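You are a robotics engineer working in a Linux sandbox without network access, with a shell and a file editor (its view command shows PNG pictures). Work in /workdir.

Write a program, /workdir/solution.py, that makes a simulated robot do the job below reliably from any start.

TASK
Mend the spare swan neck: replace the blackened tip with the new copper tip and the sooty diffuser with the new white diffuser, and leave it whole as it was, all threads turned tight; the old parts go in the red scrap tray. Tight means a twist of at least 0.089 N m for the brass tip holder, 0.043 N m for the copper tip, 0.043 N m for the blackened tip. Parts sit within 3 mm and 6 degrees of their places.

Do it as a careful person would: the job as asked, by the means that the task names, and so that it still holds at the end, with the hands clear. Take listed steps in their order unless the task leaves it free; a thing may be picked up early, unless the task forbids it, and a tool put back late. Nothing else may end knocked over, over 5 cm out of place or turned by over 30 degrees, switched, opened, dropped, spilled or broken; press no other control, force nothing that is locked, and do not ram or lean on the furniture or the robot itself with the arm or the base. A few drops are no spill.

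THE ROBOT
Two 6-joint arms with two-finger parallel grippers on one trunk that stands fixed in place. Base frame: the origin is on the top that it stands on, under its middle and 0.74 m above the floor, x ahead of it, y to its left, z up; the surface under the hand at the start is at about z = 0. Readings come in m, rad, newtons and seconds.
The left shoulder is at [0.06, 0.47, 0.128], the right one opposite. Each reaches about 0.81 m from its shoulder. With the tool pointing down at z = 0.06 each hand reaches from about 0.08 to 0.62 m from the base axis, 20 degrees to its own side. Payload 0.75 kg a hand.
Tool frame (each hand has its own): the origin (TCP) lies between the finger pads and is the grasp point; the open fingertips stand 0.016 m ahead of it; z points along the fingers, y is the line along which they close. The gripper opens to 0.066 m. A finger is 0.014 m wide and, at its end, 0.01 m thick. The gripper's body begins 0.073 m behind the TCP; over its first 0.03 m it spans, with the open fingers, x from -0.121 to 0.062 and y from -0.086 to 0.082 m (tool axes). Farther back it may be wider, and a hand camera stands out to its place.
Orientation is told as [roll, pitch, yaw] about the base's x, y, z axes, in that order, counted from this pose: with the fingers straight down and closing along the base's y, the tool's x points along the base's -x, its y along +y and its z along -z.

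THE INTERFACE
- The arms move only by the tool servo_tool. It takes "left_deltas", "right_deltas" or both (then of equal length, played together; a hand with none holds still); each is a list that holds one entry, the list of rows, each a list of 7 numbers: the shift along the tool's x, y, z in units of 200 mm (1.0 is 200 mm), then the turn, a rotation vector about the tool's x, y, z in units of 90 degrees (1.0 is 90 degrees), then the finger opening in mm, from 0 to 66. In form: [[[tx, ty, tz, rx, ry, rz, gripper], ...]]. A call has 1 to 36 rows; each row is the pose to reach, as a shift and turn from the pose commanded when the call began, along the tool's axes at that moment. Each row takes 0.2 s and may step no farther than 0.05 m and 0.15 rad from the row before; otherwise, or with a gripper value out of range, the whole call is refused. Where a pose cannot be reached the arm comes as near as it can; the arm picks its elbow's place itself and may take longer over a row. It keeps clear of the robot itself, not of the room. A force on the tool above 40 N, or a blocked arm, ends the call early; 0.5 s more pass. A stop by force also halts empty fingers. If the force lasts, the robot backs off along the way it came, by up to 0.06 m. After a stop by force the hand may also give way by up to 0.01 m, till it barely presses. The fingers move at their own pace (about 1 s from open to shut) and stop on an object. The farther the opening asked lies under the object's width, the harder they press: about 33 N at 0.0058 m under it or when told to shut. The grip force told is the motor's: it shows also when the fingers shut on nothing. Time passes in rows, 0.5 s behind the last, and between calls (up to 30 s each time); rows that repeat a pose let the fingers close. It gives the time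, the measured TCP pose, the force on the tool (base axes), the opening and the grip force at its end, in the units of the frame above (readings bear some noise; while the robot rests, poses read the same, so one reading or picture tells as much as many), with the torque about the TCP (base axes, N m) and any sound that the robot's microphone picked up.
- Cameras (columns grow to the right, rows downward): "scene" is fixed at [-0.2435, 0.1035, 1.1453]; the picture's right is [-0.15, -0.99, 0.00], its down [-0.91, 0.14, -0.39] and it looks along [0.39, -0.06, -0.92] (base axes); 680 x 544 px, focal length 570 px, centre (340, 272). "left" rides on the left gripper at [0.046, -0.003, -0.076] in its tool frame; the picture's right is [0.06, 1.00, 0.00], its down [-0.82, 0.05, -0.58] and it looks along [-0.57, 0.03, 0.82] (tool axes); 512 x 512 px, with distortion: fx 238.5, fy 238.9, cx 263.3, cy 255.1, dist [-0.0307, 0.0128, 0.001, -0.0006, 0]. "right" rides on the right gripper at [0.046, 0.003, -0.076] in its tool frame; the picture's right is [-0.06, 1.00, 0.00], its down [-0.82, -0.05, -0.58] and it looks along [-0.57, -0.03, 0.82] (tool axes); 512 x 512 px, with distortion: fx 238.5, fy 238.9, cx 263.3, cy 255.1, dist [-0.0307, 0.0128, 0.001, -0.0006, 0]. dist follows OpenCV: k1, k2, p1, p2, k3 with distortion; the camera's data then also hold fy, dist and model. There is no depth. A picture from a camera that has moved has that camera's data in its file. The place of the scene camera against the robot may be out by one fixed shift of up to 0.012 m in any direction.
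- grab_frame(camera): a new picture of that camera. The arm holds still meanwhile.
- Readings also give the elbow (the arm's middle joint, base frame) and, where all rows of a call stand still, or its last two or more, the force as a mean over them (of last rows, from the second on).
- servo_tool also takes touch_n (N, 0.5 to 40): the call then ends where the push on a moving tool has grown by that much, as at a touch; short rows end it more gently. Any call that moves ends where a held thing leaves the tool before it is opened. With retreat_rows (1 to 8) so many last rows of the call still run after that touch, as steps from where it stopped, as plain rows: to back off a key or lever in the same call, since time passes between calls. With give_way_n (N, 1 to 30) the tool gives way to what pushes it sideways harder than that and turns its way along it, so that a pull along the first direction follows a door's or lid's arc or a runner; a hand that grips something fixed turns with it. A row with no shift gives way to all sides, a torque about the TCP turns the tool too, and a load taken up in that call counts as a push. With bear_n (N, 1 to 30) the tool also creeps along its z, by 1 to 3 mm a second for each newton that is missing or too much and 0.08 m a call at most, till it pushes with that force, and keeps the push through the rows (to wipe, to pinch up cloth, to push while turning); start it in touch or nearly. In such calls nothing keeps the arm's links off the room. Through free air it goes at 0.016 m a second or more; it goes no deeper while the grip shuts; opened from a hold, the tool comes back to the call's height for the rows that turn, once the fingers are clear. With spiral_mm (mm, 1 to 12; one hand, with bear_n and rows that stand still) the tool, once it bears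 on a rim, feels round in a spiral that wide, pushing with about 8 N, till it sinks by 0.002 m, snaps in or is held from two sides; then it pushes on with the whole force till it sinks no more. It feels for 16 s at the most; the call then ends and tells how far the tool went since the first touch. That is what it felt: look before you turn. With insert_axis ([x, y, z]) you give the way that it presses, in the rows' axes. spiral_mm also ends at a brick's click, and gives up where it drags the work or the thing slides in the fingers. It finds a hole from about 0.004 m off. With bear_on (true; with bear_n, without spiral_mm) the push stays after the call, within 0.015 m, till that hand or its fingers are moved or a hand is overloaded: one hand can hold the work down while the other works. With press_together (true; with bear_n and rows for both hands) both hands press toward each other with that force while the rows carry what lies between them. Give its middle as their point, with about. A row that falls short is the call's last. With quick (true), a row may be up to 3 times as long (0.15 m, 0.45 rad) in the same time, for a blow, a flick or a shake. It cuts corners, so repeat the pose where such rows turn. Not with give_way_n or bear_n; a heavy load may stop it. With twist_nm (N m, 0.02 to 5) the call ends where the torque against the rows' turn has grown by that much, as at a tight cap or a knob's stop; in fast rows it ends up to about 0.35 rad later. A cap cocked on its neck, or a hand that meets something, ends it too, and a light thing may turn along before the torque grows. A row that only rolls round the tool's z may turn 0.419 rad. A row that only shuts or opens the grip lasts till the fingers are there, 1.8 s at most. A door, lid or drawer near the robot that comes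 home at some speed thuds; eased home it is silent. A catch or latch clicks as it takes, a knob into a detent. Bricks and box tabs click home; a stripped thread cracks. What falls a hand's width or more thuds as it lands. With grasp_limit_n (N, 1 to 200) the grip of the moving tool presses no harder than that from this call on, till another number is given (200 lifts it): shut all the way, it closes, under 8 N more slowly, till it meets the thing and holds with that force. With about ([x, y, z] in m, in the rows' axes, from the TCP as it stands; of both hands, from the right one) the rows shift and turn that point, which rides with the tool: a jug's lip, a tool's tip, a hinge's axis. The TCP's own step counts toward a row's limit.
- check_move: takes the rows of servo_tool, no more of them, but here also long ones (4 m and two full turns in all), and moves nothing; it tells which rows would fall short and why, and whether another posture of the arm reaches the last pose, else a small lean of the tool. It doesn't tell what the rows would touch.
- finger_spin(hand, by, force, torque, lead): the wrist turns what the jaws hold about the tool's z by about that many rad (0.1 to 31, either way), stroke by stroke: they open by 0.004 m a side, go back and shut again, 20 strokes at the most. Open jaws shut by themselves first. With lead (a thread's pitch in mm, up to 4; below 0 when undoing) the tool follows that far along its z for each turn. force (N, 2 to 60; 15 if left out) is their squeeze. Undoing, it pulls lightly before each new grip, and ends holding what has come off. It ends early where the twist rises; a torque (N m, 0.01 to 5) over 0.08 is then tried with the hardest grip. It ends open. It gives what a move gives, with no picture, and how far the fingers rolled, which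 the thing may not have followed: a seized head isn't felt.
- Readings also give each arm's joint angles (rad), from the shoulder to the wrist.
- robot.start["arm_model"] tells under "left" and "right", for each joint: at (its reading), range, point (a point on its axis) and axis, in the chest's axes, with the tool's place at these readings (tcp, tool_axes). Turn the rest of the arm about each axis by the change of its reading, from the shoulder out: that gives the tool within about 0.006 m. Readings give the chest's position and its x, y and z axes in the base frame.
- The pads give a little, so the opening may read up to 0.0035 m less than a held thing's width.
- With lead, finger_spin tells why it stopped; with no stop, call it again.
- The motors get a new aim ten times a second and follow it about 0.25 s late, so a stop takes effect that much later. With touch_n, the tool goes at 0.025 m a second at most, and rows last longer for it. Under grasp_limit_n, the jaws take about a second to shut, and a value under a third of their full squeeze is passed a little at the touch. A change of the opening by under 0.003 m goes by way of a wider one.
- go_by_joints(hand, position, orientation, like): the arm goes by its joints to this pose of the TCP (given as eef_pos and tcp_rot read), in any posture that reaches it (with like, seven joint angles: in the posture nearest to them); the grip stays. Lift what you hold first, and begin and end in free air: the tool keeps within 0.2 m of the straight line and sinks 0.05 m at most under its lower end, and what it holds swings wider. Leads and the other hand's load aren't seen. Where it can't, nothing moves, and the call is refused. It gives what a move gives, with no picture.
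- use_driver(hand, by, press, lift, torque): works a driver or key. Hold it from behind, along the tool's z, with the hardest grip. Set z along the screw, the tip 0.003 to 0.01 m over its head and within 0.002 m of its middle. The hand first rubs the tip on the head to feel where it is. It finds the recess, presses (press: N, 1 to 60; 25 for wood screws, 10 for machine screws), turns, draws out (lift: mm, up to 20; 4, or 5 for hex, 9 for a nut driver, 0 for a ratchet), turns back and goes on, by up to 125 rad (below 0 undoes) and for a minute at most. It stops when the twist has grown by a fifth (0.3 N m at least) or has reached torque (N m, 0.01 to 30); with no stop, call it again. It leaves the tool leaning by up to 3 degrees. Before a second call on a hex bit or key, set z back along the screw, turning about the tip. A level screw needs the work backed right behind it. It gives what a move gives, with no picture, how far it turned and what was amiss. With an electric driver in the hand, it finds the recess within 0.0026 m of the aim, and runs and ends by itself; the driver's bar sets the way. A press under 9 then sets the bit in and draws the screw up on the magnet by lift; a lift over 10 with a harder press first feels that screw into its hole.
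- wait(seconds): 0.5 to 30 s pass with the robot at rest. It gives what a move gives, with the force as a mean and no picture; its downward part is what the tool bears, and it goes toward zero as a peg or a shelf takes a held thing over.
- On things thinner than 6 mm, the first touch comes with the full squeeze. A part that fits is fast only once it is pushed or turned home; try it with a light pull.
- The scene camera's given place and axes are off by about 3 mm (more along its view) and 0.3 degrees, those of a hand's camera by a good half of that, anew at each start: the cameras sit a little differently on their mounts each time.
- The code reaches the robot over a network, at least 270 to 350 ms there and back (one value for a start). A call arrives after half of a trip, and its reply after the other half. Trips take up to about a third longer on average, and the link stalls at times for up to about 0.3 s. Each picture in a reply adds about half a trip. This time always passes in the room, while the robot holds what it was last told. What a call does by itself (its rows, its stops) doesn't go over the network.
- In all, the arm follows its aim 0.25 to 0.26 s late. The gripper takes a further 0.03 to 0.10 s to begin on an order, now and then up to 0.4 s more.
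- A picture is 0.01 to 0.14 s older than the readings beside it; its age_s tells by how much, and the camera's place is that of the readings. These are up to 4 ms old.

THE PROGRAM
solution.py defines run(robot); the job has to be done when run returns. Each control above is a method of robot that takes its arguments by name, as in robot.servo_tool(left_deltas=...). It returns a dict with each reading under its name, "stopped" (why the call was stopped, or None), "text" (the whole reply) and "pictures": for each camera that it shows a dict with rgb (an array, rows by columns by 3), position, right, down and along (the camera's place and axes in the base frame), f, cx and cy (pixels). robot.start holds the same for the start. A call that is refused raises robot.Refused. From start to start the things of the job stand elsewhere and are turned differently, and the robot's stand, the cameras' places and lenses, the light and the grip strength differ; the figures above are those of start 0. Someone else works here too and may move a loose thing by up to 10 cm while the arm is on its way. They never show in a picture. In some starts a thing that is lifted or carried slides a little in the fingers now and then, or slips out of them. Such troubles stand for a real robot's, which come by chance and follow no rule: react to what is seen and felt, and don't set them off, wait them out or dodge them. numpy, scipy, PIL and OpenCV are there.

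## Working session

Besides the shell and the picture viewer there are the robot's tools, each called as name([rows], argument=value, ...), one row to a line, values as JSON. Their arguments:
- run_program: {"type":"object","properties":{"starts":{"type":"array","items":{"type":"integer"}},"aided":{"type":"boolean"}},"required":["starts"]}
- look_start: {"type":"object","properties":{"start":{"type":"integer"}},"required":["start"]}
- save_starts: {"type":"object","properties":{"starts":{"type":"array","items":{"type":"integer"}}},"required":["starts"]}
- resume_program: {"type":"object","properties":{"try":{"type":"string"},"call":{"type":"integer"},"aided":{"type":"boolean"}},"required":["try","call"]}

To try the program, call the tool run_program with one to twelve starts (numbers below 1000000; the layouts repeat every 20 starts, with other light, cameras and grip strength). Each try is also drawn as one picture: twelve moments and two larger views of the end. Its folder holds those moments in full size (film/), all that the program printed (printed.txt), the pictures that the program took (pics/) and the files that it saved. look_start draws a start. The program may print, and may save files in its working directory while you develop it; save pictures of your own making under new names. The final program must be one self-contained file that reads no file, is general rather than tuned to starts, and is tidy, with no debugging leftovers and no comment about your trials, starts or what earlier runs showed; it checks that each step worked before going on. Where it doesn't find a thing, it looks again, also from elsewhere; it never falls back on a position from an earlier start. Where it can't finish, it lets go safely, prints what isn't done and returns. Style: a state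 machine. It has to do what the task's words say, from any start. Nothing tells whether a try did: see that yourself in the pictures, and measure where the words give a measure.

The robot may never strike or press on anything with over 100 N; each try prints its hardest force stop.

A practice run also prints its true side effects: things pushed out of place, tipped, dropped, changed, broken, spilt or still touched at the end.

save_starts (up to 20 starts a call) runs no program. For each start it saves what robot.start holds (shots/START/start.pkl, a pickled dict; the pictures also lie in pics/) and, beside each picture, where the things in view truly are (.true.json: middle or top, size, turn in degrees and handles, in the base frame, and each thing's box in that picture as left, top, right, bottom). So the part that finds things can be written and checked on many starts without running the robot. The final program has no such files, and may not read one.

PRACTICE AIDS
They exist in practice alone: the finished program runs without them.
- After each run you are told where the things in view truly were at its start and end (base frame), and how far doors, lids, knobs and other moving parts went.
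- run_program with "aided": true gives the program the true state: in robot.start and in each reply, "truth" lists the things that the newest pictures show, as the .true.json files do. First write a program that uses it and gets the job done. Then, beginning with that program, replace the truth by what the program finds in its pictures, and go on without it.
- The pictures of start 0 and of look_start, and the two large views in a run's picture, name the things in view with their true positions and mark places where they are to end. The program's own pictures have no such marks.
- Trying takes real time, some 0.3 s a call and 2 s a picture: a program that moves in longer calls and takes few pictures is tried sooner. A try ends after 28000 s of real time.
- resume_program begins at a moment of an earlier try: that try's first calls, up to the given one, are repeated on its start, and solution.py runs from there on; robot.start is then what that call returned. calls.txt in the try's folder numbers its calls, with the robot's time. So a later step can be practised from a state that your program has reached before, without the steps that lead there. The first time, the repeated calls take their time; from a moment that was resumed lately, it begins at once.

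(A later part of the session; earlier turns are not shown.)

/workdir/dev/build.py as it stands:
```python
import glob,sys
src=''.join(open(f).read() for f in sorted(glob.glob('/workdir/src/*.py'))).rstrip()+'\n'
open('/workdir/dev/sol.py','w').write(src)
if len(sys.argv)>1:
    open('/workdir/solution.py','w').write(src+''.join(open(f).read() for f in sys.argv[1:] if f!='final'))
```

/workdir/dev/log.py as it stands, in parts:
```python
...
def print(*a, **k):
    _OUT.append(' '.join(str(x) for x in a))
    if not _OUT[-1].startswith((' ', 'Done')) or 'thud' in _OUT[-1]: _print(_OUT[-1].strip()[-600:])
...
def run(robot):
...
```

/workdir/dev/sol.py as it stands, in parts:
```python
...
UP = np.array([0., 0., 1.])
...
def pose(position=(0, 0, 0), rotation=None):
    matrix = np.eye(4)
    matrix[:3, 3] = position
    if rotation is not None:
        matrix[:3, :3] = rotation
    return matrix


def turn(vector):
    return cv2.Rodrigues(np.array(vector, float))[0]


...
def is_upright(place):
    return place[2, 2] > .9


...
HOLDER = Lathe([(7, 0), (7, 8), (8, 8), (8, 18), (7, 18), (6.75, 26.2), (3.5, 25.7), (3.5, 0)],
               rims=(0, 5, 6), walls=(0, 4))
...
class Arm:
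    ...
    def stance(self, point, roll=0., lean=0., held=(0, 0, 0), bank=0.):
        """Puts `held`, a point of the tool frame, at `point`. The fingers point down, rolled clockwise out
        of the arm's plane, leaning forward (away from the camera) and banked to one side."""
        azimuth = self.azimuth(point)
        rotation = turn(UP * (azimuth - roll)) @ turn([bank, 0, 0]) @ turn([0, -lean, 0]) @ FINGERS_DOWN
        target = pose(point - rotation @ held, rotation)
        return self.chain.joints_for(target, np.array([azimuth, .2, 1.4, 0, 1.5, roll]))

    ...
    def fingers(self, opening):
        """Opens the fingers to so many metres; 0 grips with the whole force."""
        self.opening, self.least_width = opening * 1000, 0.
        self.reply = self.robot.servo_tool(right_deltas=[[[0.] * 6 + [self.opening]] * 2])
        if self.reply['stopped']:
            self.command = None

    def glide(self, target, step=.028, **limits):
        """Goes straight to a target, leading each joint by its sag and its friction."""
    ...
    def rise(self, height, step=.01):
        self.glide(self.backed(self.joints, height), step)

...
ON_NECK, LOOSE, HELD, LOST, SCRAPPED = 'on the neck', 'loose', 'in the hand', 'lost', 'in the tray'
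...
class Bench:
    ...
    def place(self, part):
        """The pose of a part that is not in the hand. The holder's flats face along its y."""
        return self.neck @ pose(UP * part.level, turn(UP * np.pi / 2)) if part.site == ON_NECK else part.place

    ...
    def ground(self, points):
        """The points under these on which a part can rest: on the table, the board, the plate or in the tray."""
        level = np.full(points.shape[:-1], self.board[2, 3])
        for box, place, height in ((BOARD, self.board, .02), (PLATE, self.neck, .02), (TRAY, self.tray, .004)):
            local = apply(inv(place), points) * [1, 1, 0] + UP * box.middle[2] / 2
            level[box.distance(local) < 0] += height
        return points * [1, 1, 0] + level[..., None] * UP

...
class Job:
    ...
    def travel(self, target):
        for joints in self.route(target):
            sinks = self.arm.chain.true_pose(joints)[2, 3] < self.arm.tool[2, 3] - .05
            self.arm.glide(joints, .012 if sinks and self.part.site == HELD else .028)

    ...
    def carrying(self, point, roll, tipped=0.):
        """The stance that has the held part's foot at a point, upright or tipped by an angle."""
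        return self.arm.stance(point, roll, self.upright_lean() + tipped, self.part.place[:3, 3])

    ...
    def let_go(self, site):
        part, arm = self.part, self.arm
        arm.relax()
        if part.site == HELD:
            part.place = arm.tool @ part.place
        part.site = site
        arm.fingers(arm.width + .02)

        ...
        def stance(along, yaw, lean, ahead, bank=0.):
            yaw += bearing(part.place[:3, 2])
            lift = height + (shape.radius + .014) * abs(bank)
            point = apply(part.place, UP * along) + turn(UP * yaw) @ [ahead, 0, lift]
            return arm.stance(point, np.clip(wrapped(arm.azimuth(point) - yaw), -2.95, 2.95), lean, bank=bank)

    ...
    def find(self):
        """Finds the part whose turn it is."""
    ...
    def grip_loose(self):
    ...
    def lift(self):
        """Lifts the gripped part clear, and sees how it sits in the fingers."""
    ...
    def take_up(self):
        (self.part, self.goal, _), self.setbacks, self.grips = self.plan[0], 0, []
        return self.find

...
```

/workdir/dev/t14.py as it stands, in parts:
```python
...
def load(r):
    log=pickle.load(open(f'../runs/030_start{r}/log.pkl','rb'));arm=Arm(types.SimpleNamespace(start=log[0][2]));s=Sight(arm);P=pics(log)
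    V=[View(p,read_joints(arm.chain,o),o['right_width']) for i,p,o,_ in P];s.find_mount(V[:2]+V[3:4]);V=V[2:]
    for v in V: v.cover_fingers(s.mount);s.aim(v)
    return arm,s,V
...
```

run_program(starts=[521,542,563,584,605,626,647,668,689,710,731,752])

```text
start 521: the program ran to its end; ended at 1532 s after 705 calls; force stops 1, the hardest at 40 N; side effects: none; picture: runs/051_start521/film.png
truly, at the start (base frame, m): swan neck holder middle [0.153, -0.068, 0.075], turned -55.0 degrees; white diffuser middle [0.149, -0.249, 0.028], turned -88.0 degrees; nickel gas shroud middle [0.168, -0.09, 0.154], turned -55.0 degrees; red scrap tray top [0.163, 0.141, 0.004], turned -93.0 degrees; spares board middle [0.15, -0.277, 0.013], turned -88.0 degrees; neck leaflet middle [0.44, -0.053, 0.133], turned -108.0 degrees
truly, at the end (base frame, m): swan neck holder middle [0.153, -0.068, 0.075], turned -55.0 degrees; nickel gas shroud middle [0.168, -0.089, 0.154], turned -78.0 degrees; blackened tip middle [0.16, 0.153, 0.009], turned -10.0 degrees; sooty diffuser middle [0.163, 0.128, 0.012], turned -51.0 degrees; red scrap tray top [0.163, 0.144, 0.004], turned -93.0 degrees; spares board middle [0.15, -0.277, 0.013], turned -88.0 degrees; neck leaflet middle [0.44, -0.053, 0.133], turned -108.0 degrees
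[572] heard: thud
mount: the part has slipped out of the fingers
cpu 132 calls 706 pics 113

start 542: the program ran to its end; ended at 1176 s after 546 calls; force stops 0; side effects: none; picture: runs/051_start542/film.png
truly, at the start (base frame, m): swan neck holder middle [0.197, -0.062, 0.075], turned -143.0 degrees; white diffuser middle [0.168, -0.227, 0.028], turned -92.0 degrees; copper tip middle [0.087, -0.198, 0.015], turned -148.0 degrees; nickel gas shroud middle [0.176, -0.078, 0.154], turned -143.0 degrees; blackened tip middle [0.176, -0.078, 0.179], turned -143.0 degrees; red scrap tray top [0.137, 0.149, 0.004], turned -69.0 degrees; spares board middle [0.167, -0.255, 0.013], turned -92.0 degrees; neck leaflet middle [0.449, -0.071, 0.133], turned -101.0 degrees
truly, at the end (base frame, m): swan neck holder middle [0.197, -0.062, 0.075], turned -143.0 degrees; copper tip middle [0.176, -0.078, 0.179], turned -2.0 degrees; nickel gas shroud middle [0.176, -0.078, 0.154], turned -143.0 degrees; blackened tip middle [0.13, 0.157, 0.009], turned 173.0 degrees; sooty diffuser middle [0.144, 0.135, 0.012], turned -135.0 degrees; red scrap tray top [0.137, 0.151, 0.004], turned -70.0 degrees; spares board middle [0.167, -0.255, 0.013], turned -92.0 degrees; neck leaflet middle [0.449, -0.071, 0.133], turned -101.0 degrees
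cpu 65 calls 547 pics 89

start 563: the program ran to its end; ended at 1251 s after 583 calls; force stops 0; side effects: none; picture: runs/051_start563/film.png
truly, at the start (base frame, m): swan neck holder middle [0.18, -0.064, 0.075], turned -144.0 degrees; white diffuser middle [0.109, -0.234, 0.028], turned -106.0 degrees; copper tip middle [0.13, -0.366, 0.015], turned -117.0 degrees; nickel gas shroud middle [0.159, -0.079, 0.154], turned -144.0 degrees; blackened tip middle [0.159, -0.079, 0.179], turned -144.0 degrees; red scrap tray top [0.157, 0.155, 0.004], turned -104.0 degrees; neck leaflet middle [0.447, -0.086, 0.133], turned -91.0 degrees; spares board middle [0.101, -0.261, 0.013], turned -106.0 degrees
truly, at the end (base frame, m): swan neck holder middle [0.18, -0.064, 0.075], turned -143.0 degrees; copper tip middle [0.159, -0.08, 0.179], turned 62.0 degrees; nickel gas shroud middle [0.158, -0.08, 0.154], turned -146.0 degrees; blackened tip middle [0.158, 0.167, 0.009], turned 170.0 degrees; sooty diffuser middle [0.153, 0.136, 0.012], turned -140.0 degrees; red scrap tray top [0.157, 0.158, 0.004], turned -104.0 degrees; spares board middle [0.101, -0.261, 0.013], turned -106.0 degrees; neck leaflet middle [0.447, -0.086, 0.133], turned -91.0 degrees
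cpu 87 calls 584 pics 95

start 584: the program ran to its end; ended at 1195 s after 539 calls; force stops 0; side effects: none; picture: runs/051_start584/film.png
truly, at the start (base frame, m): swan neck holder middle [0.226, -0.046, 0.075], turned -75.0 degrees; white diffuser middle [0.145, -0.201, 0.028], turned -109.0 degrees; copper tip middle [0.038, -0.262, 0.015], turned -25.0 degrees; nickel gas shroud middle [0.233, -0.071, 0.154], turned -75.0 degrees; blackened tip middle [0.233, -0.071, 0.179], turned -75.0 degrees; red scrap tray top [0.125, 0.138, 0.004], turned -86.0 degrees; neck leaflet middle [0.45, -0.092, 0.133], turned -86.0 degrees; spares board middle [0.135, -0.227, 0.013], turned -109.0 degrees
truly, at the end (base frame, m): swan neck holder middle [0.226, -0.046, 0.075], turned -75.0 degrees; nickel gas shroud middle [0.234, -0.071, 0.154], turned -74.0 degrees; blackened tip middle [0.126, 0.151, 0.009], turned -8.0 degrees; sooty diffuser middle [0.128, 0.126, 0.012], turned -55.0 degrees; red scrap tray top [0.126, 0.141, 0.004], turned -86.0 degrees; spares board middle [0.135, -0.227, 0.013], turned -109.0 degrees; neck leaflet middle [0.45, -0.092, 0.133], turned -86.0 degrees
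cpu 67 calls 540 pics 89

start 605: the program ran to its end; ended at 1175 s after 526 calls; force stops 0; side effects: none; picture: runs/051_start605/film.png
truly, at the start (base frame, m): swan neck holder middle [0.22, -0.056, 0.075], turned -85.0 degrees; white diffuser middle [0.143, -0.214, 0.028], turned -107.0 degrees; copper tip middle [0.127, -0.135, 0.015], turned 86.0 degrees; nickel gas shroud middle [0.222, -0.082, 0.154], turned -85.0 degrees; red scrap tray top [0.153, 0.133, 0.004], turned -71.0 degrees; spares board middle [0.134, -0.241, 0.013], turned -107.0 degrees; neck leaflet middle [0.422, -0.091, 0.133], turned -97.0 degrees
truly, at the end (base frame, m): swan neck holder middle [0.22, -0.056, 0.075], turned -85.0 degrees; nickel gas shroud middle [0.222, -0.082, 0.154], turned -86.0 degrees; blackened tip middle [0.145, 0.138, 0.009], turned -9.0 degrees; sooty diffuser middle [0.159, 0.117, 0.012], turned -71.0 degrees; red scrap tray top [0.153, 0.134, 0.004], turned -71.0 degrees; spares board middle [0.135, -0.241, 0.013], turned -107.0 degrees; neck leaflet middle [0.422, -0.091, 0.133], turned -97.0 degrees
cpu 63 calls 527 pics 89

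start 626: the program ran to its end; ended at 1193 s after 549 calls; force stops 0; side effects: none; picture: runs/051_start626/film.png
truly, at the start (base frame, m): swan neck holder middle [0.181, -0.037, 0.075], turned -45.0 degrees; white diffuser middle [0.141, -0.251, 0.028], turned -107.0 degrees; copper tip middle [0.222, -0.339, 0.015], turned -68.0 degrees; nickel gas shroud middle [0.2, -0.055, 0.154], turned -45.0 degrees; red scrap tray top [0.167, 0.16, 0.004], turned -86.0 degrees; spares board middle [0.133, -0.278, 0.013], turned -107.0 degrees; neck leaflet middle [0.435, -0.031, 0.133], turned -78.0 degrees
truly, at the end (base frame, m): swan neck holder middle [0.181, -0.037, 0.075], turned -45.0 degrees; nickel gas shroud middle [0.2, -0.055, 0.154], turned -37.0 degrees; blackened tip middle [0.165, 0.172, 0.009], turned -12.0 degrees; sooty diffuser middle [0.172, 0.149, 0.012], turned -19.0 degrees; red scrap tray top [0.167, 0.164, 0.004], turned -86.0 degrees; spares board middle [0.133, -0.278, 0.013], turned -107.0 degrees; neck leaflet middle [0.435, -0.031, 0.133], turned -78.0 degrees
cpu 67 calls 550 pics 89

start 647: the program ran to its end; ended at 1169 s after 535 calls; force stops 0; side effects: none; picture: runs/051_start647/film.png
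truly, at the start (base frame, m): swan neck holder middle [0.183, -0.07, 0.075], turned -78.0 degrees; white diffuser middle [0.129, -0.233, 0.028], turned -83.0 degrees; copper tip middle [0.205, -0.198, 0.015], turned 97.0 degrees; nickel gas shroud middle [0.189, -0.096, 0.154], turned -78.0 degrees; red scrap tray top [0.148, 0.121, 0.004], turned -83.0 degrees; spares board middle [0.132, -0.261, 0.013], turned -83.0 degrees; neck leaflet middle [0.42, -0.067, 0.133], turned -103.0 degrees
truly, at the end (base frame, m): swan neck holder middle [0.183, -0.07, 0.075], turned -78.0 degrees; nickel gas shroud middle [0.189, -0.096, 0.154], turned -78.0 degrees; blackened tip middle [0.144, 0.135, 0.009], turned -11.0 degrees; sooty diffuser middle [0.152, 0.106, 0.012], turned -68.0 degrees; red scrap tray top [0.149, 0.125, 0.004], turned -83.0 degrees; spares board middle [0.132, -0.261, 0.013], turned -83.0 degrees; neck leaflet middle [0.42, -0.067, 0.133], turned -103.0 degrees
cpu 66 calls 536 pics 89

start 668: the program ran to its end; ended at 1101 s after 500 calls; force stops 0; side effects: none; picture: runs/051_start668/film.png
truly, at the start (base frame, m): swan neck holder middle [0.188, -0.036, 0.075], turned -65.0 degrees; white diffuser middle [0.158, -0.193, 0.028], turned -94.0 degrees; nickel gas shroud middle [0.199, -0.06, 0.154], turned -65.0 degrees; red scrap tray top [0.13, 0.143, 0.004], turned -92.0 degrees; spares board middle [0.156, -0.221, 0.013], turned -94.0 degrees; neck leaflet middle [0.454, -0.046, 0.133], turned -85.0 degrees
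truly, at the end (base frame, m): swan neck holder middle [0.188, -0.036, 0.075], turned -65.0 degrees; nickel gas shroud middle [0.199, -0.061, 0.154], turned -65.0 degrees; blackened tip middle [0.128, 0.156, 0.009], turned -7.0 degrees; sooty diffuser middle [0.127, 0.129, 0.012], turned -52.0 degrees; red scrap tray top [0.131, 0.146, 0.004], turned -92.0 degrees; spares board middle [0.155, -0.221, 0.013], turned -94.0 degrees; neck leaflet middle [0.454, -0.046, 0.133], turned -85.0 degrees
cpu 64 calls 501 pics 89

start 689: the program ran to its end; ended at 1162 s after 522 calls; force stops 0; side effects: none; picture: runs/051_start689/film.png
truly, at the start (base frame, m): swan neck holder middle [0.174, -0.059, 0.075], turned -112.0 degrees; white diffuser middle [0.167, -0.218, 0.028], turned -91.0 degrees; copper tip middle [0.088, -0.199, 0.015], turned 81.0 degrees; nickel gas shroud middle [0.164, -0.084, 0.154], turned -112.0 degrees; blackened tip middle [0.164, -0.084, 0.179], turned -112.0 degrees; red scrap tray top [0.112, 0.154, 0.004], turned -112.0 degrees; spares board middle [0.166, -0.246, 0.013], turned -91.0 degrees; neck leaflet middle [0.448, -0.074, 0.133], turned -81.0 degrees
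truly, at the end (base frame, m): swan neck holder middle [0.174, -0.059, 0.075], turned -112.0 degrees; copper tip middle [0.164, -0.084, 0.179], turned -141.0 degrees; nickel gas shroud middle [0.164, -0.084, 0.154], turned -112.0 degrees; blackened tip middle [0.119, 0.166, 0.009], turned -6.0 degrees; sooty diffuser middle [0.106, 0.139, 0.012], turned -100.0 degrees; red scrap tray top [0.112, 0.156, 0.004], turned -112.0 degrees; spares board middle [0.166, -0.246, 0.013], turned -91.0 degrees; neck leaflet middle [0.448, -0.074, 0.133], turned -81.0 degrees
cpu 65 calls 523 pics 89

start 710: the program ran to its end; ended at 1313 s after 587 calls; force stops 0; side effects: none; picture: runs/051_start710/film.png
truly, at the start (base frame, m): swan neck holder middle [0.209, -0.039, 0.075], turned -86.0 degrees; white diffuser middle [0.112, -0.216, 0.028], turned -86.0 degrees; copper tip middle [0.071, -0.27, 0.015], turned 80.0 degrees; nickel gas shroud middle [0.211, -0.066, 0.154], turned -86.0 degrees; blackened tip middle [0.211, -0.066, 0.179], turned -86.0 degrees; red scrap tray top [0.105, 0.138, 0.004], turned -103.0 degrees; neck leaflet middle [0.433, -0.071, 0.133], turned -97.0 degrees; spares board middle [0.114, -0.244, 0.013], turned -86.0 degrees
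truly, at the end (base frame, m): swan neck holder middle [0.209, -0.039, 0.075], turned -86.0 degrees; copper tip middle [0.211, -0.066, 0.179], turned -153.0 degrees; nickel gas shroud middle [0.211, -0.065, 0.154], turned -87.0 degrees; blackened tip middle [0.104, 0.149, 0.009], turned -5.0 degrees; sooty diffuser middle [0.099, 0.125, 0.012], turned -69.0 degrees; red scrap tray top [0.105, 0.141, 0.004], turned -104.0 degrees; spares board middle [0.115, -0.244, 0.013], turned -85.0 degrees; neck leaflet middle [0.433, -0.071, 0.133], turned -97.0 degrees
mount: the part has slipped out of the fingers
cpu 87 calls 588 pics 102

start 731: the program ran to its end; ended at 1154 s after 536 calls; force stops 0; side effects: none; picture: runs/051_start731/film.png
truly, at the start (base frame, m): swan neck holder middle [0.259, -0.042, 0.075], turned -88.0 degrees; white diffuser middle [0.183, -0.225, 0.028], turned -121.0 degrees; copper tip middle [0.123, -0.095, 0.015], turned 23.0 degrees; nickel gas shroud middle [0.26, -0.069, 0.154], turned -88.0 degrees; red scrap tray top [0.163, 0.144, 0.004], turned -90.0 degrees; spares board middle [0.169, -0.249, 0.013], turned -121.0 degrees; neck leaflet middle [0.446, -0.051, 0.133], turned -86.0 degrees
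truly, at the end (base frame, m): swan neck holder middle [0.26, -0.042, 0.075], turned -88.0 degrees; nickel gas shroud middle [0.261, -0.069, 0.154], turned -88.0 degrees; blackened tip middle [0.161, 0.151, 0.009], turned -8.0 degrees; sooty diffuser middle [0.165, 0.126, 0.012], turned -72.0 degrees; red scrap tray top [0.163, 0.146, 0.004], turned -90.0 degrees; spares board middle [0.169, -0.249, 0.013], turned -121.0 degrees; neck leaflet middle [0.446, -0.051, 0.133], turned -86.0 degrees
cpu 65 calls 537 pics 89

start 752: the program ran to its end; ended at 1136 s after 525 calls; force stops 0; side effects: none; picture: runs/051_start752/film.png
truly, at the start (base frame, m): swan neck holder middle [0.24, -0.063, 0.075], turned -109.0 degrees; white diffuser middle [0.127, -0.223, 0.028], turned -86.0 degrees; copper tip middle [0.114, -0.117, 0.015], turned -30.0 degrees; nickel gas shroud middle [0.231, -0.088, 0.154], turned -109.0 degrees; blackened tip middle [0.231, -0.088, 0.179], turned -109.0 degrees; red scrap tray top [0.107, 0.136, 0.004], turned -91.0 degrees; neck leaflet middle [0.458, -0.093, 0.133], turned -93.0 degrees; spares board middle [0.128, -0.251, 0.013], turned -86.0 degrees
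truly, at the end (base frame, m): swan neck holder middle [0.24, -0.063, 0.075], turned -109.0 degrees; copper tip middle [0.231, -0.088, 0.179], turned 90.0 degrees; nickel gas shroud middle [0.231, -0.088, 0.154], turned -109.0 degrees; blackened tip middle [0.106, 0.148, 0.009], turned -5.0 degrees; sooty diffuser middle [0.105, 0.123, 0.012], turned -93.0 degrees; red scrap tray top [0.108, 0.14, 0.004], turned -91.0 degrees; spares board middle [0.128, -0.251, 0.013], turned -86.0 degrees; neck leaflet middle [0.458, -0.093, 0.133], turned -93.0 degrees
cpu 65 calls 526 pics 89
```

```bash
cd /workdir/runs; for d in 051_*; do echo "== $d $(grep -c '^Done' $d/detail.txt) $(grep '^Done' $d/detail.txt | tail -1) snap:$(grep -c 'heard: snap' $d/detail.txt)"; done; grep -n -A200 'slipped' 051_start521/detail.txt | grep -v shows_on_neck | cut -c1-170 | head -50; grep -n -i 'force on\|stop' 051_start521/calls.txt | head; grep -n -B3 -A12 'slipped' 051_start710/detail.txt | grep -v shows_on_neck | cut -c1-170
```

```text
== 051_start521 9 Done: push the shroud on snap:1
== 051_start542 9 Done: push the shroud on snap:1
== 051_start563 9 Done: push the shroud on snap:1
== 051_start584 9 Done: push the shroud on snap:1
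== 051_start605 9 Done: push the shroud on snap:1
== 051_start626 9 Done: push the shroud on snap:1
== 051_start647 9 Done: push the shroud on snap:1
== 051_start668 9 Done: push the shroud on snap:1
== 051_start689 9 Done: push the shroud on snap:1
== 051_start710 10 Done: push the shroud on snap:1
== 051_start731 9 Done: push the shroud on snap:1
== 051_start752 9 Done: push the shroud on snap:1
160:mount: the part has slipped out of the fingers
161-  [575] t=1222 -> find  tool [ 270.1 -420.8  287. ] w 0.0389 
171-    candidates [582] [([170.0, -464.0, 11.0], [0.9, 0.5, -0.0]), ([170.0, -464.0, 11.0], [0.9, 0.5, -0.0]), ([170.0, -464.0, 11.0], [0.9, 0.5, -0.0])]
172-    refine [588] at [ 243.2 -421.3    9.9] moved [73.4 42.3 -1.5] axis [-85.1 -52.5   1.9] share 0.89
173-  [588] t=1270 -> grip_loose  tool [ 247.2 -435.7  140.9] w 0.0497 
174-    grip 8 [0.22, -0.34, 2.72, 0.03, 0.74, -0.32] z [-0.0, -0.0, -1.0] room 0.5
175-    grip_loose [601] at [ 242.9 -421.     9.9] moved [-0.  -0.5  0.1] tilt [-48.7 -30.1] share 0.78
176-  [607] t=1310 -> lift  tool [ 221.  -433.8   15.1] w 0.0291 
177-    look [611] at [ 240.6 -421.3   34.7] moved [ 1.1  0.  -0. ] tilt [-48.6 -30.3] share 0.61
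178-  [611] t=1315 -> deliver  tool [ 219.2 -434.7   39. ] w 0.0264 
179-    look [615] at [ 399.2 -667.2   31.9] moved [ 0.1 -0.  -0.1] tilt [14.5 55.4] share 0.78
180-    set_down [23.1, 23.2, 23.4, 20.9, 20.6, 18.4, 16.9, 16.7, 16.1, 16.1] [0.6, -1.1, 10.1]
181-  [628] t=1349 -> find  tool [ 407.1 -641.9   53.3] w 0.0463 
182-    refine [636] at [ 400.6 -668.2    9.4] moved [-0.6 -0.8 -0.5] axis [25.5 96.7 -2. ] share 0.82
183-  [636] t=1364 -> grip_loose  tool [ 411.8 -626.8  139.5] w 0.0504 
184-    grip 1 [-0.0, 0.49, 1.93, -0.9, 1.21, 2.42] z [-0.2, -0.76, -0.62] room -0.9
185-    grip_loose [642] at [ 401.3 -671.     9.5] moved [ 0.   1.4 -2.6] tilt [14.6 55.4] share 0.69
186-  [648] t=1397 -> lift  tool [ 412.8 -623.8   12.8] w 0.0267 
187-    look [651] at [ 406.2 -632.9   35.6] moved [ 1.7 -0.   3.6] tilt [15.3 55.2] share 0.98
188-  [651] t=1403 -> deliver  tool [ 418.3 -589.6   37.4] w 0.0267 
189-    look [655] at [ 270.3 -420.4   17. ] moved [0.1 0.  0.2] tilt [0. 0.] share 1.00
190-    set_down [47.7, 47.0, 44.7, 43.2, 43.0, 42.9, 42.9] [1.5, -1.0, 15.2]
191-    park [666] at [ 268.1 -421.7   -1.9] moved [-1.7 -0.3 -0. ] tilt [0.1 0.1] share 0.86
192-  [666] t=1434 -> find  tool [ 327.  -406.8  113.1] w 0.0462 
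193-    refine [674] at [ 269.1 -421.7   -4. ] moved [ 1. -0. -2.] axis [  0.2   0.1 100. ] share 0.77
194-  [674] t=1451 -> grip_loose  tool [ 268.3 -421.6  141.7] w 0.0504 
195-    grip 1 [0.23, -0.28, 2.51, 0.03, 0.9, -0.28] z [-0.0, -0.0, -1.0] room 36.1
196-    grip_loose [680] at [ 269.5 -421.2   -4. ] moved [0.5 0.4 0. ] tilt [0.1 0.1] share 0.73
197-  [683] t=1473 -> lift  tool [ 269.9 -421.1   48.8] w 0.0270 
198-    look [686] at [ 270.7 -421.4   21.9] moved [-0.2 -0.   1.3] tilt [0.3 0.2] share 0.77
199-  [686] t=1477 -> deliver  tool [ 271.3 -421.    73.4] w 0.0270 
200-    look [689] at [169.8 -91.6 211.3] moved [-0.1 -0.   0.1] tilt [0.2 0.5] share 0.93
201-    look [693] at [170.  -91.  201.1] moved [-0.1 -0.   0. ] tilt [ 0.1 -0. ] share 0.91
202-    track_neck [693] at [170.4 -90.9  -2. ] moved [-0.1  0.1  0. ] tilt [ 0. -0.] share 0.87
203-    lower left -5.3 calls 1 [False]
204-      [696] heard: snap
205-  [698] t=1509 -> check  tool [170.4 -89.4 162.3] w 0.0470 
215-  [703] t=1522 -> next_step  tool [169.9 -91.9 255.4] w 0.0470 
216-Done: push the shroud on
217-cpu 132 calls 706 pics 113
108-  [306] t=722 -> lift  tool [ 380.4 -419.9   22.5] w 0.0139 
109-    look [309] at [ 380.6 -420.5   25.4] moved [ 0.7 -0.   0.1] tilt [-0.1  0.2] share 0.77
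110-  [309] t=727 -> deliver  tool [ 380.5 -420.4   48.4] w 0.0139 
111:mount: the part has slipped out of the fingers
112-  [313] t=735 -> find  tool [ 380.1 -420.2  225.6] w 0.0262 
114-    candidates [325] [([380.0, -419.0, -2.0], [0.0, 0.0, 1.0]), ([373.0, -418.0, 6.0], [1.0, -0.1, 0.0])]
115-    refine [331] at [ 380.5 -419.8   -0.9] moved [ 0.5 -1.   1.3] axis [  0.   0. 100.] share 0.88
116-  [331] t=785 -> grip_loose  tool [ 380.1 -418.5  140.3] w 0.0501 
117-    grip 1 [0.16, 0.12, 2.17, -0.06, 0.84, 0.15] z [-0.0, -0.0, -1.0] room 8.7
118-    grip_loose [337] at [ 380.9 -420.1   -0.9] moved [ 0.5 -0.3  0. ] tilt [0. 0.] share 0.88
119-  [341] t=805 -> lift  tool [ 381.3 -419.9   22.1] w 0.0140 
120-    look [344] at [ 383.2 -420.2   25. ] moved [ 0.5 -0.   0.3] tilt [-0.4  0.1] share 0.83
121-  [344] t=810 -> deliver  tool [ 382.9 -420.2   47.7] w 0.0140 
122-    look [348] at [201.9 -59.1 214.8] moved [ 0.1 -0.   0.1] tilt [-0.1  0. ] share 0.69
123-    look [351] at [201.6 -58.5 160.9] moved [-0.3 -0.   0.3] tilt [-0.1 -0.2] share 0.71
```

```bash
cd /workdir/dev; cat > t64.py <<'E'
import pickle,sys,glob
for d in sys.argv[1:]:
    L=pickle.load(open(d+'/log.pkl','rb'))
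    for i,(n,k,o) in enumerate(L):
        if o.get('stopped') and 'torque grew' not in o['stopped']: print(d[-12:],i,n,{a:b for a,b in k.items() if a!='right_deltas'},o['stopped'][:110],o['right_eef_pos'],o['right_ft_force'])
E
python3 t64.py ../runs/051_* ../runs/050_*
```

```text
051_start521 572 servo_tool {} stopped in row 10 (right hand): the held thing left the tool; the commanded pose is now the measured one [0.269, -0.4141, 0.27] [-0.1, 0.5, -0.3]
051_start521 607 servo_tool {} stopped in row 1 (right hand): the force on the tool passed its limit at 40 N (the readings are from after the [0.2221, -0.4288, 0.0165] [2.6, -2.1, 2.9]
051_start710 310 servo_tool {} stopped in row 8 (right hand): the held thing left the tool; the commanded pose is now the measured one [0.3833, -0.4318, 0.2032] [1.5, -0.3, 1.8]
050_start290 551 servo_tool {} stopped in row 17 (right hand): the held thing left the tool; the commanded pose is now the measured one [0.2223, -0.1549, 0.261] [1.8, 3.3, 1.3]
050_start353 277 servo_tool {} stopped in row 5 (right hand): the held thing left the tool; the commanded pose is now the measured one [0.2587, -0.5436, 0.0462] [-0.3, 0.4, -0.1]
050_start374 395 go_by_joints {'hand': 'right', 'position': [0.003054608999610464, -0.2602850547913821, 0.24500220843590614], 'like': [1.778675244364471, -0.5177321521440771, 0.0, 2.0034108634918764, 0.06251235209163299, 1.5824073326246813, 0.5618764920806165], 'orientation': [0.09198361275660305, -0.029704716463779146, 1.2177953925163627]} stopped (right hand): the held thing left the tool; the commanded pose is now the measured one [0.0033, -0.2605, 0.2413] [-0.6, 1.5, 0.6]
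050_start395 181 servo_tool {'touch_n': 20} stopped in row 1 (right hand): the force on the tool changed by as much as was asked; the commanded pose now l [0.2603, -0.5318, 0.0212] [-2.4, 0.4, 9.3]
050_start395 183 servo_tool {'touch_n': 20} stopped in row 1 (right hand): the force on the tool changed by as much as was asked; the commanded pose now l [0.2603, -0.5318, 0.0213] [-1.9, 0.9, 10.2]
050_start458 527 servo_tool {} stopped in row 9 (right hand): the held thing left the tool; the commanded pose is now the measured one [0.2719, -0.4283, 0.2605] [0.6, -0.3, 1.3]
```

```bash
cd /workdir; cat dev/x5.py dev/x4.py dev/x3.py; cat runs/05[01]*/detail.txt | grep heard | sed 's/.*heard/heard/' | sort | uniq -c; grep -n 'Done\|-> ' runs/051_start668/detail.txt | cut -c1-90 | sed -n 1,60p
```

```text
# topple harness
def main(job):
    b = job.bench; survey = job.survey; take_up = job.take_up
    def after():
        survey(); job.plan = [(b.shroud, job.park, 'off'), (b.shroud, job.mount, 'on')]
        return take_up
    def topple():
        a = job.arm; p = b.shroud.place[:3, 3]; d = unit(np.array([1., -.3 if int(b.neck[0, 3] * 1e5) % 2 else .6, 0]))
        a.fingers(0.002); job.travel(a.stance(p - d * .04 + UP * .085)); a.glide(a.stance(p + d * .02 + UP * .085), .004); a.rise(.05)
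        return take_up
    job.survey = after; job.take_up = topple; job.run()

# drop harness: cycles with one drop each, near the neck and the board
_rows0, _DROPS = Arm.rows, {}
def _rows(s, path):
    import sys
    rows = _rows0(s, path); job = _J[0]; part = job.part; key = len(job.plan)
    if sys._getframe(1).f_code.co_name == 'play' and part.site == HELD and len(path) > 8 and key not in _DROPS:
        rng = np.random.default_rng(int(s.reply['clock'] * 1000))
        feet = np.array([(s.chain.true_pose(q) @ part.place)[:3, 3] for q in path[2:-3]]); d = norm((feet - job.bench.neck[:3, 3])[:, :2], axis=1)
        hits = np.flatnonzero((d < .2) & (feet[:, 2] > .19)) if np.ptp(d) > .1 else []
        if len(hits):
            k = rng.choice(hits); _DROPS[key] = 1
            for r in rows[0][max(k - 1, 0):k + 3]: r[6] = part.width * 1000 + 12
            print('DROP [%d] %s at %s' % (len(_LOG), part.name, feet[k] * 1000))
    return rows
Arm.rows = _rows
_deliver0 = Job.deliver
def deliver(job):
    part, b = job.part, job.bench
    if part is not b.shroud and len(job.plan) not in _DROPS:
        _DROPS[len(job.plan)] = 1; rng = np.random.default_rng(int(job.arm.reply['clock'] * 1000))
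        p = b.board[:3, 3] * [1, 1, 0] + rng.uniform([0, -.1, .13], [.1, .08, .2]); p[0] = max(p[0], .17); p[2] += .08 * (norm((p - b.neck[:3, 3])[:2]) < .15)
        job.travel(job.arm.stance(p, 0.)); job.arm.fingers(.04); job.arm.fingers(0)
        print('DROP [%d] %s at %s' % (len(_LOG), part.name, p * 1000)); raise Slipped('dropped')
    return _deliver0(job)
Job.deliver = deliver
def main(job):
    b = job.bench; survey = job.survey
    def after():
        survey()
        if int(b.neck[0, 3] * 1e5) % 3: job.plan = [(b.shroud, job.park, 'off'), (b.shroud, job.mount, 'on')] * 3
        else: job.plan = [(b.new_tip, job.park, 'tip'), (b.new_diffuser, job.park, 'dif'), (b.new_tip, job.park, 'tip')] * 2
        return job.take_up
    job.survey = after; job.run()

# drop harness: opens the fingers for a moment in mid-carry
_HAZ = globals().get('HAZARD', .007)
_rows0, _DROPS = Arm.rows, {}
def _rows(s, path):
    import sys
    rows = _rows0(s, path); job = _J[0]; part = job.part; key = (len(job.plan), part.name)
    if sys._getframe(1).f_code.co_name == 'play' and part.site == HELD and len(path) > 7 and _DROPS.get(key, 0) < 1 + (part is job.bench.shroud):
        rng = np.random.default_rng(int(s.reply['clock'] * 1000)); hits = np.flatnonzero(rng.random(len(path) - 5) < _HAZ)
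        if len(hits):
            _DROPS[key] = _DROPS.get(key, 0) + 1
            for r in rows[0][hits[0]:hits[0] + 4]: r[6] = part.width * 1000 + 12
            print('DROP [%d] %s at %s' % (len(_LOG), part.name, (s.chain.true_pose(path[hits[0] + 2]) @ part.place)[:3, 3] * 1000))
    return rows
Arm.rows = _rows
     24 heard: pop
     24 heard: snap
      3 heard: thud
4:  [24] t=57 -> take_up  tool [ 165.8 -218.9  162. ] w 0.0658 
5:  [25] t=75 -> grip_mounted  tool [ 166.  -218.4  162.4] w 0.0498 
7:  [33] t=90 -> lift  tool [188.2 -52.8 163.5] w 0.0264 
10:  [36] t=97 -> deliver  tool [187.3 -52.4 255.6] w 0.0264 
14:  [50] t=122 -> next_step  tool [ 269.9 -419.8  115.1] w 0.0465 
15:Done: take the shroud off
16:  [51] t=124 -> grip_mounted  tool [ 269.9 -419.7  115. ] w 0.0502 
18:  [59] t=140 -> secure  tool [188.3 -53.  165.5] w 0.0134 
20:  [66] t=148 -> next_step  tool [188.1 -52.9 165.5] w 0.0339 
21:Done: tighten the holder, so that it stays when the tip is undone
22:  [67] t=149 -> grip_mounted  tool [188.2 -53.3 165.8] w 0.0499 
24:  [74] t=164 -> unscrew  tool [187.6 -52.1 186.9] w 0.0085 
31:  [101] t=248 -> lift  tool [188.4 -52.8 196.6] w 0.0084 
33:  [104] t=253 -> deliver  tool [188.6 -53.6 215.2] w 0.0084 
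39:  [118] t=287 -> next_step  tool [200.2  -2.6 250. ] w 0.0285 
40:Done: scrap the blackened tip
41:  [119] t=290 -> grip_mounted  tool [200.1  -1.8 250.9] w 0.0505 
43:  [127] t=308 -> unscrew  tool [187.8 -52.6 165.5] w 0.0147 
51:  [159] t=400 -> lift  tool [188.6 -52.5 176.8] w 0.0140 
53:  [162] t=405 -> deliver  tool [189.6 -52.3 196.7] w 0.0140 
57:  [177] t=434 -> next_step  tool [ 260.3 -530.3   55.5] w 0.0338 
58:Done: take the holder off
59:  [178] t=436 -> grip_mounted  tool [ 260.4 -530.4   55.6] w 0.0497 
61:  [186] t=453 -> lift  tool [188.5 -53.4 146.9] w 0.0181 
63:  [189] t=458 -> deliver  tool [188.4 -54.5 182.4] w 0.0181 
69:  [203] t=493 -> next_step  tool [199.7  -1.2 251. ] w 0.0379 
70:Done: scrap the sooty diffuser
72:  [210] t=510 -> grip_loose  tool [ 150.  -186.5  139.4] w 0.0502 
75:  [219] t=528 -> lift  tool [ 150.5 -186.5   37. ] w 0.0186 
77:  [222] t=533 -> deliver  tool [ 150.4 -186.5   64. ] w 0.0186 
84:  [237] t=564 -> check  tool [188.4 -53.8 145.6] w 0.0384 
86:  [245] t=582 -> next_step  tool [188.6 -54.2 189. ] w 0.0384 
87:Done: fit the white diffuser
89:  [254] t=604 -> grip_loose  tool [ 260.5 -530.6  140.6] w 0.0501 
92:  [260] t=614 -> lift  tool [ 259.7 -530.2   22.2] w 0.0136 
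94:  [263] t=619 -> deliver  tool [ 259.  -530.3   48.1] w 0.0136 
101:  [275] t=646 -> screw  tool [188.5 -53.1 169.4] w 0.0136 
109:  [345] t=769 -> check  tool [187.5 -52.4 166.1] w 0.0336 
111:  [353] t=786 -> next_step  tool [188.3 -53.3 200.7] w 0.0336 
112:Done: screw the holder on
114:  [361] t=805 -> grip_loose  tool [  42.1 -280.2  140.3] w 0.0497 
117:  [371] t=831 -> lift  tool [  47.7 -329.5   23.1] w 0.0083 
119:  [374] t=836 -> deliver  tool [  47.4 -329.9   49.7] w 0.0082 
126:  [385] t=861 -> screw  tool [188.9 -52.1 193.7] w 0.0084 
134:  [452] t=984 -> check  tool [187.1 -52.5 188.4] w 0.0280 
136:  [460] t=1000 -> next_step  tool [188.2 -53.3 223.5] w 0.0280 
137:Done: screw the copper tip in
139:  [468] t=1020 -> grip_loose  tool [ 269.2 -420.4  140.3] w 0.0505 
142:  [476] t=1040 -> lift  tool [ 269.2 -419.8   52.3] w 0.0264 
144:  [479] t=1044 -> deliver  tool [ 268.2 -420.9   77.9] w 0.0264 
150:  [493] t=1080 -> check  tool [188.2 -53.7 163.1] w 0.0464 
160:  [498] t=1092 -> next_step  tool [188.1 -54.4 252.3] w 0.0464 
161:Done: push the shroud on
```

View /workdir/runs/051_start668/fits1.png

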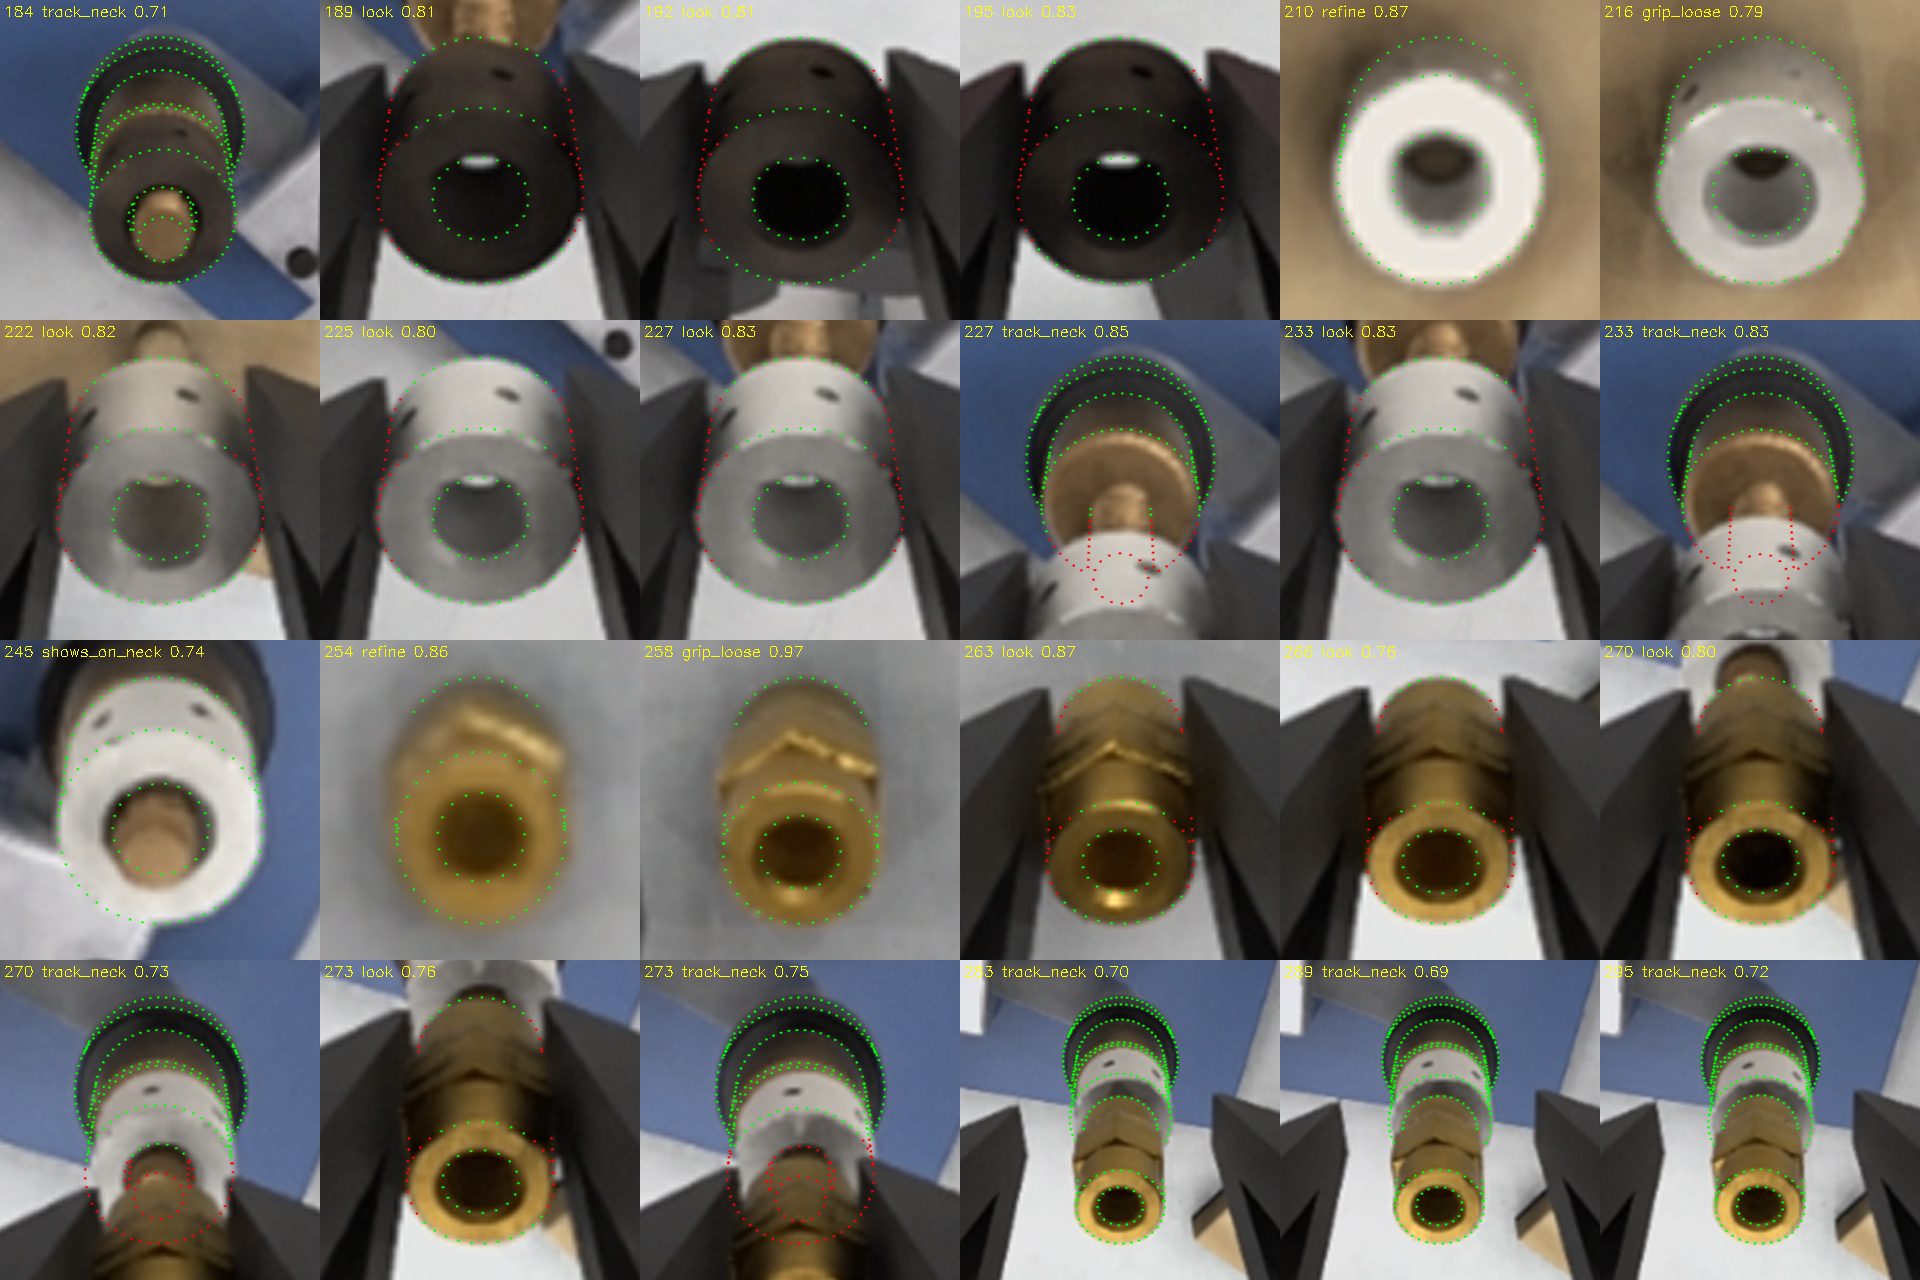

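```bash
cd /workdir; cat > dev/x6.py <<'E'

RESUME = ('051_start668', 245)
PATIENCE = 4
_ref1, _N = refine, []
def refine(views, shape, place, reach):
    P, share = _ref1(views, shape, place, reach)
    if shape is HOLDER and len(views) > 1 and not is_upright(P):
        want = place[:3, 2] if _N else np.array([-1., 0, 0]); _N.append(1)
        if P[:3, 2] @ want < 0: P = P @ pose(UP * shape.top, turn([np.pi, 0, 0])); print('    forced flip')
    return P, share
def main(job):
    b = job.bench; a = job.arm; p = b.holder.place[:3, 3]; d = np.array([1., 0, 0])
    a.fingers(0.002); job.travel(a.stance(p - d * .03 + UP * .038)); a.glide(a.stance(p + d * .012 + UP * .038), .003); a.rise(.05)
    job.plan = job.plan[1:2] if job.plan[0][0] is not b.holder else job.plan[:1]
    job.survey = job.take_up; job.run()
E
python3 dev/build.py dev/log.py dev/x6.py
```

```text
(no output)
```

resume_program(try="051_start668", call=245, aided=true)

```text
start 668: the program ran to its end; ended at 858 s after 135 calls; force stops 0; side effects: none; picture: runs/052_start668/film.png
truly, at the start (base frame, m): swan neck holder middle [0.188, -0.036, 0.075], turned -65.0 degrees; white diffuser middle [0.158, -0.193, 0.028], turned -94.0 degrees; nickel gas shroud middle [0.199, -0.06, 0.154], turned -65.0 degrees; red scrap tray top [0.13, 0.143, 0.004], turned -92.0 degrees; spares board middle [0.156, -0.221, 0.013], turned -94.0 degrees; neck leaflet middle [0.454, -0.046, 0.133], turned -85.0 degrees
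truly, at the end (base frame, m): swan neck holder middle [0.189, -0.036, 0.075], turned -65.0 degrees; white diffuser middle [0.2, -0.061, 0.136], turned -129.0 degrees; brass tip holder middle [0.2, -0.06, 0.157], turned -143.0 degrees; nickel gas shroud middle [0.271, -0.428, 0.042], turned -124.0 degrees; blackened tip middle [0.128, 0.154, 0.009], turned -6.0 degrees; sooty diffuser middle [0.128, 0.124, 0.012], turned -52.0 degrees; red scrap tray top [0.13, 0.145, 0.004], turned -92.0 degrees; spares board middle [0.156, -0.221, 0.013], turned -94.0 degrees; neck leaflet middle [0.454, -0.046, 0.133], turned -85.0 degrees
cpu 17 calls 381 pics 71
```

```bash
cd /workdir; cut -c1-200 runs/052_start668/detail.txt | head -60
```

```text
    refine [259] at [ 272.5 -526.     1.2] moved [12.2  3.8  2.1] axis [ -0.3   0.2 100. ] share 0.12
    candidates [262] [([285.0, -532.0, -2.0], [-0.0, 0.0, 1.0]), ([291.0, -530.0, 6.0], [-0.8, -0.5, -0.0]), ([305.0, -533.0, 6.0], [-1.0, -0.1, -0.0])]
    refine [268] at [ 284.9 -533.    -1. ] moved [ 0.3 -1.2  1.3] axis [  0.   0. 100.] share 0.91
  [268] t=641 -> grip_loose  tool [ 284.7 -531.7  141.1] w 0.0500 brass[ 283 -541   13]/-55/0
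    grip 1 [-0.27, -0.13, 2.49, -0.07, 0.78, 0.79] z [-0.0, 0.0, -1.0] room 8.8
    grip_loose [274] at [ 285.4 -533.7   -1. ] moved [ 0.5 -0.8  0. ] tilt [-0.  0.] share 0.85
  [276] t=659 -> lift  tool [ 285.4 -533.    21.5] w 0.0155 brass[ 283 -541   13]/-54/0
    look [279] at [ 283.6 -534.1   25.7] moved [ 0.3 -0.   0.7] tilt [-0.1  0.1] share 0.79
  [279] t=664 -> deliver  tool [ 283.1 -533.2   47.5] w 0.0155 
    look [283] at [187.5 -55.1 214.8] moved [-0.1 -0.   0.3] tilt [0.2 0.4] share 0.72
    look [286] at [188.8 -53.3 158.1] moved [-0.4 -0.   0.5] tilt [-0.   0.2] share 0.63
    track_neck [286] at [188.3 -52.8  -1.9] moved [-0.6  0.   0. ] tilt [-0.  0.] share 0.76
    look [291] at [188.5 -53.1 150.6] moved [ 0. -0.  0.] tilt [0.1 0.2] share 0.61
    track_neck [291] at [188.6 -52.9  -1.9] moved [0.1 0.2 0. ] tilt [-0.  0.] share 0.74
    lower left 0.3 calls 1 [False]
  [293] t=697 -> screw  tool [189.2 -52.3 168.5] w 0.0155 
    pull False [163.5, 163.5, 163.4]
    track_neck [301] at [188.6 -52.6  -1.9] moved [-0.3  0.1 -0. ] tilt [-0.  0.] share 0.72
    track_neck [307] at [189.  -52.6  -1.9] moved [0.2 0.4 0. ] tilt [-0.  0.] share 0.70
    track_neck [313] at [189.3 -52.6  -1.9] moved [ 0.1  0.3 -0. ] tilt [-0.  0.] share 0.73
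    tighten False 2 -5 2 5
    track_neck [322] at [189.3 -52.7  -1.9] moved [ 0.1 -0.1  0. ] tilt [-0.  0.] share 0.72
    tighten True 3 3 0 4 3 1 0 5 5 4 0 1 2 4 4 -1 8 6 -3 5 0 6 1 3 2 -1 2 5 1 1 0 0 1 4 9 20 8 16 22 8 27 14 33
  [369] t=831 -> check  tool [188.5 -52.7 164.9] w 0.0339 
    shows_on_neck [377] at [188.6 -53.  140.6] moved [-1.  -0.3 -4. ] tilt [-0.  0.] share 0.88
  [377] t=848 -> next_step  tool [188.5 -53.4 200.9] w 0.0339 swan [189 -36  75]/-65/0 white[200 -61 136]/-129/0 nicke[ 271 -428   42]/-124/0 red s[130 145  14]/-92/0 brass[200 -60 157]/-143/0 black[1
Done: screw the holder on
cpu 17 calls 381 pics 71
```

```bash
cd /workdir; cat > dev/x6.py <<'E'

RESUME = ('051_start668', 245)
PATIENCE = 4
_ref1, _N, _DIR = refine, [], []
def refine(views, shape, place, reach):
    P, share = _ref1(views, shape, place, reach)
    if shape is HOLDER and len(views) > 1 and not is_upright(P):
        want = place[:3, 2] if _N else -_DIR[0]; _N.append(1)
        if P[:3, 2] @ want < 0: P = P @ pose(UP * shape.top, turn([np.pi, 0, 0])); print('    forced flip')
    return P, share
def main(job):
    b = job.bench; a = job.arm
    job.plan = job.plan[1:2] if job.plan[0][0] is not b.holder else job.plan[:1]
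    job.take_up(); job.find(); job.grip_loose(); job.lift()
    spot = b.ground(np.array([[.36, -.5, 0]]))[0]
    job.travel(job.carrying(spot + UP * .03, 0, .8)); a.glide(job.carrying(spot + UP * .008, 0, .8), .003)
    _DIR.append((a.tool @ b.holder.place)[:3, 2]); job.let_go(LOST); a.rise(.05); print('dir', _DIR)
    job.survey = job.take_up; job.run()
E
python3 dev/build.py dev/log.py dev/x6.py
```

```text
(no output)
```

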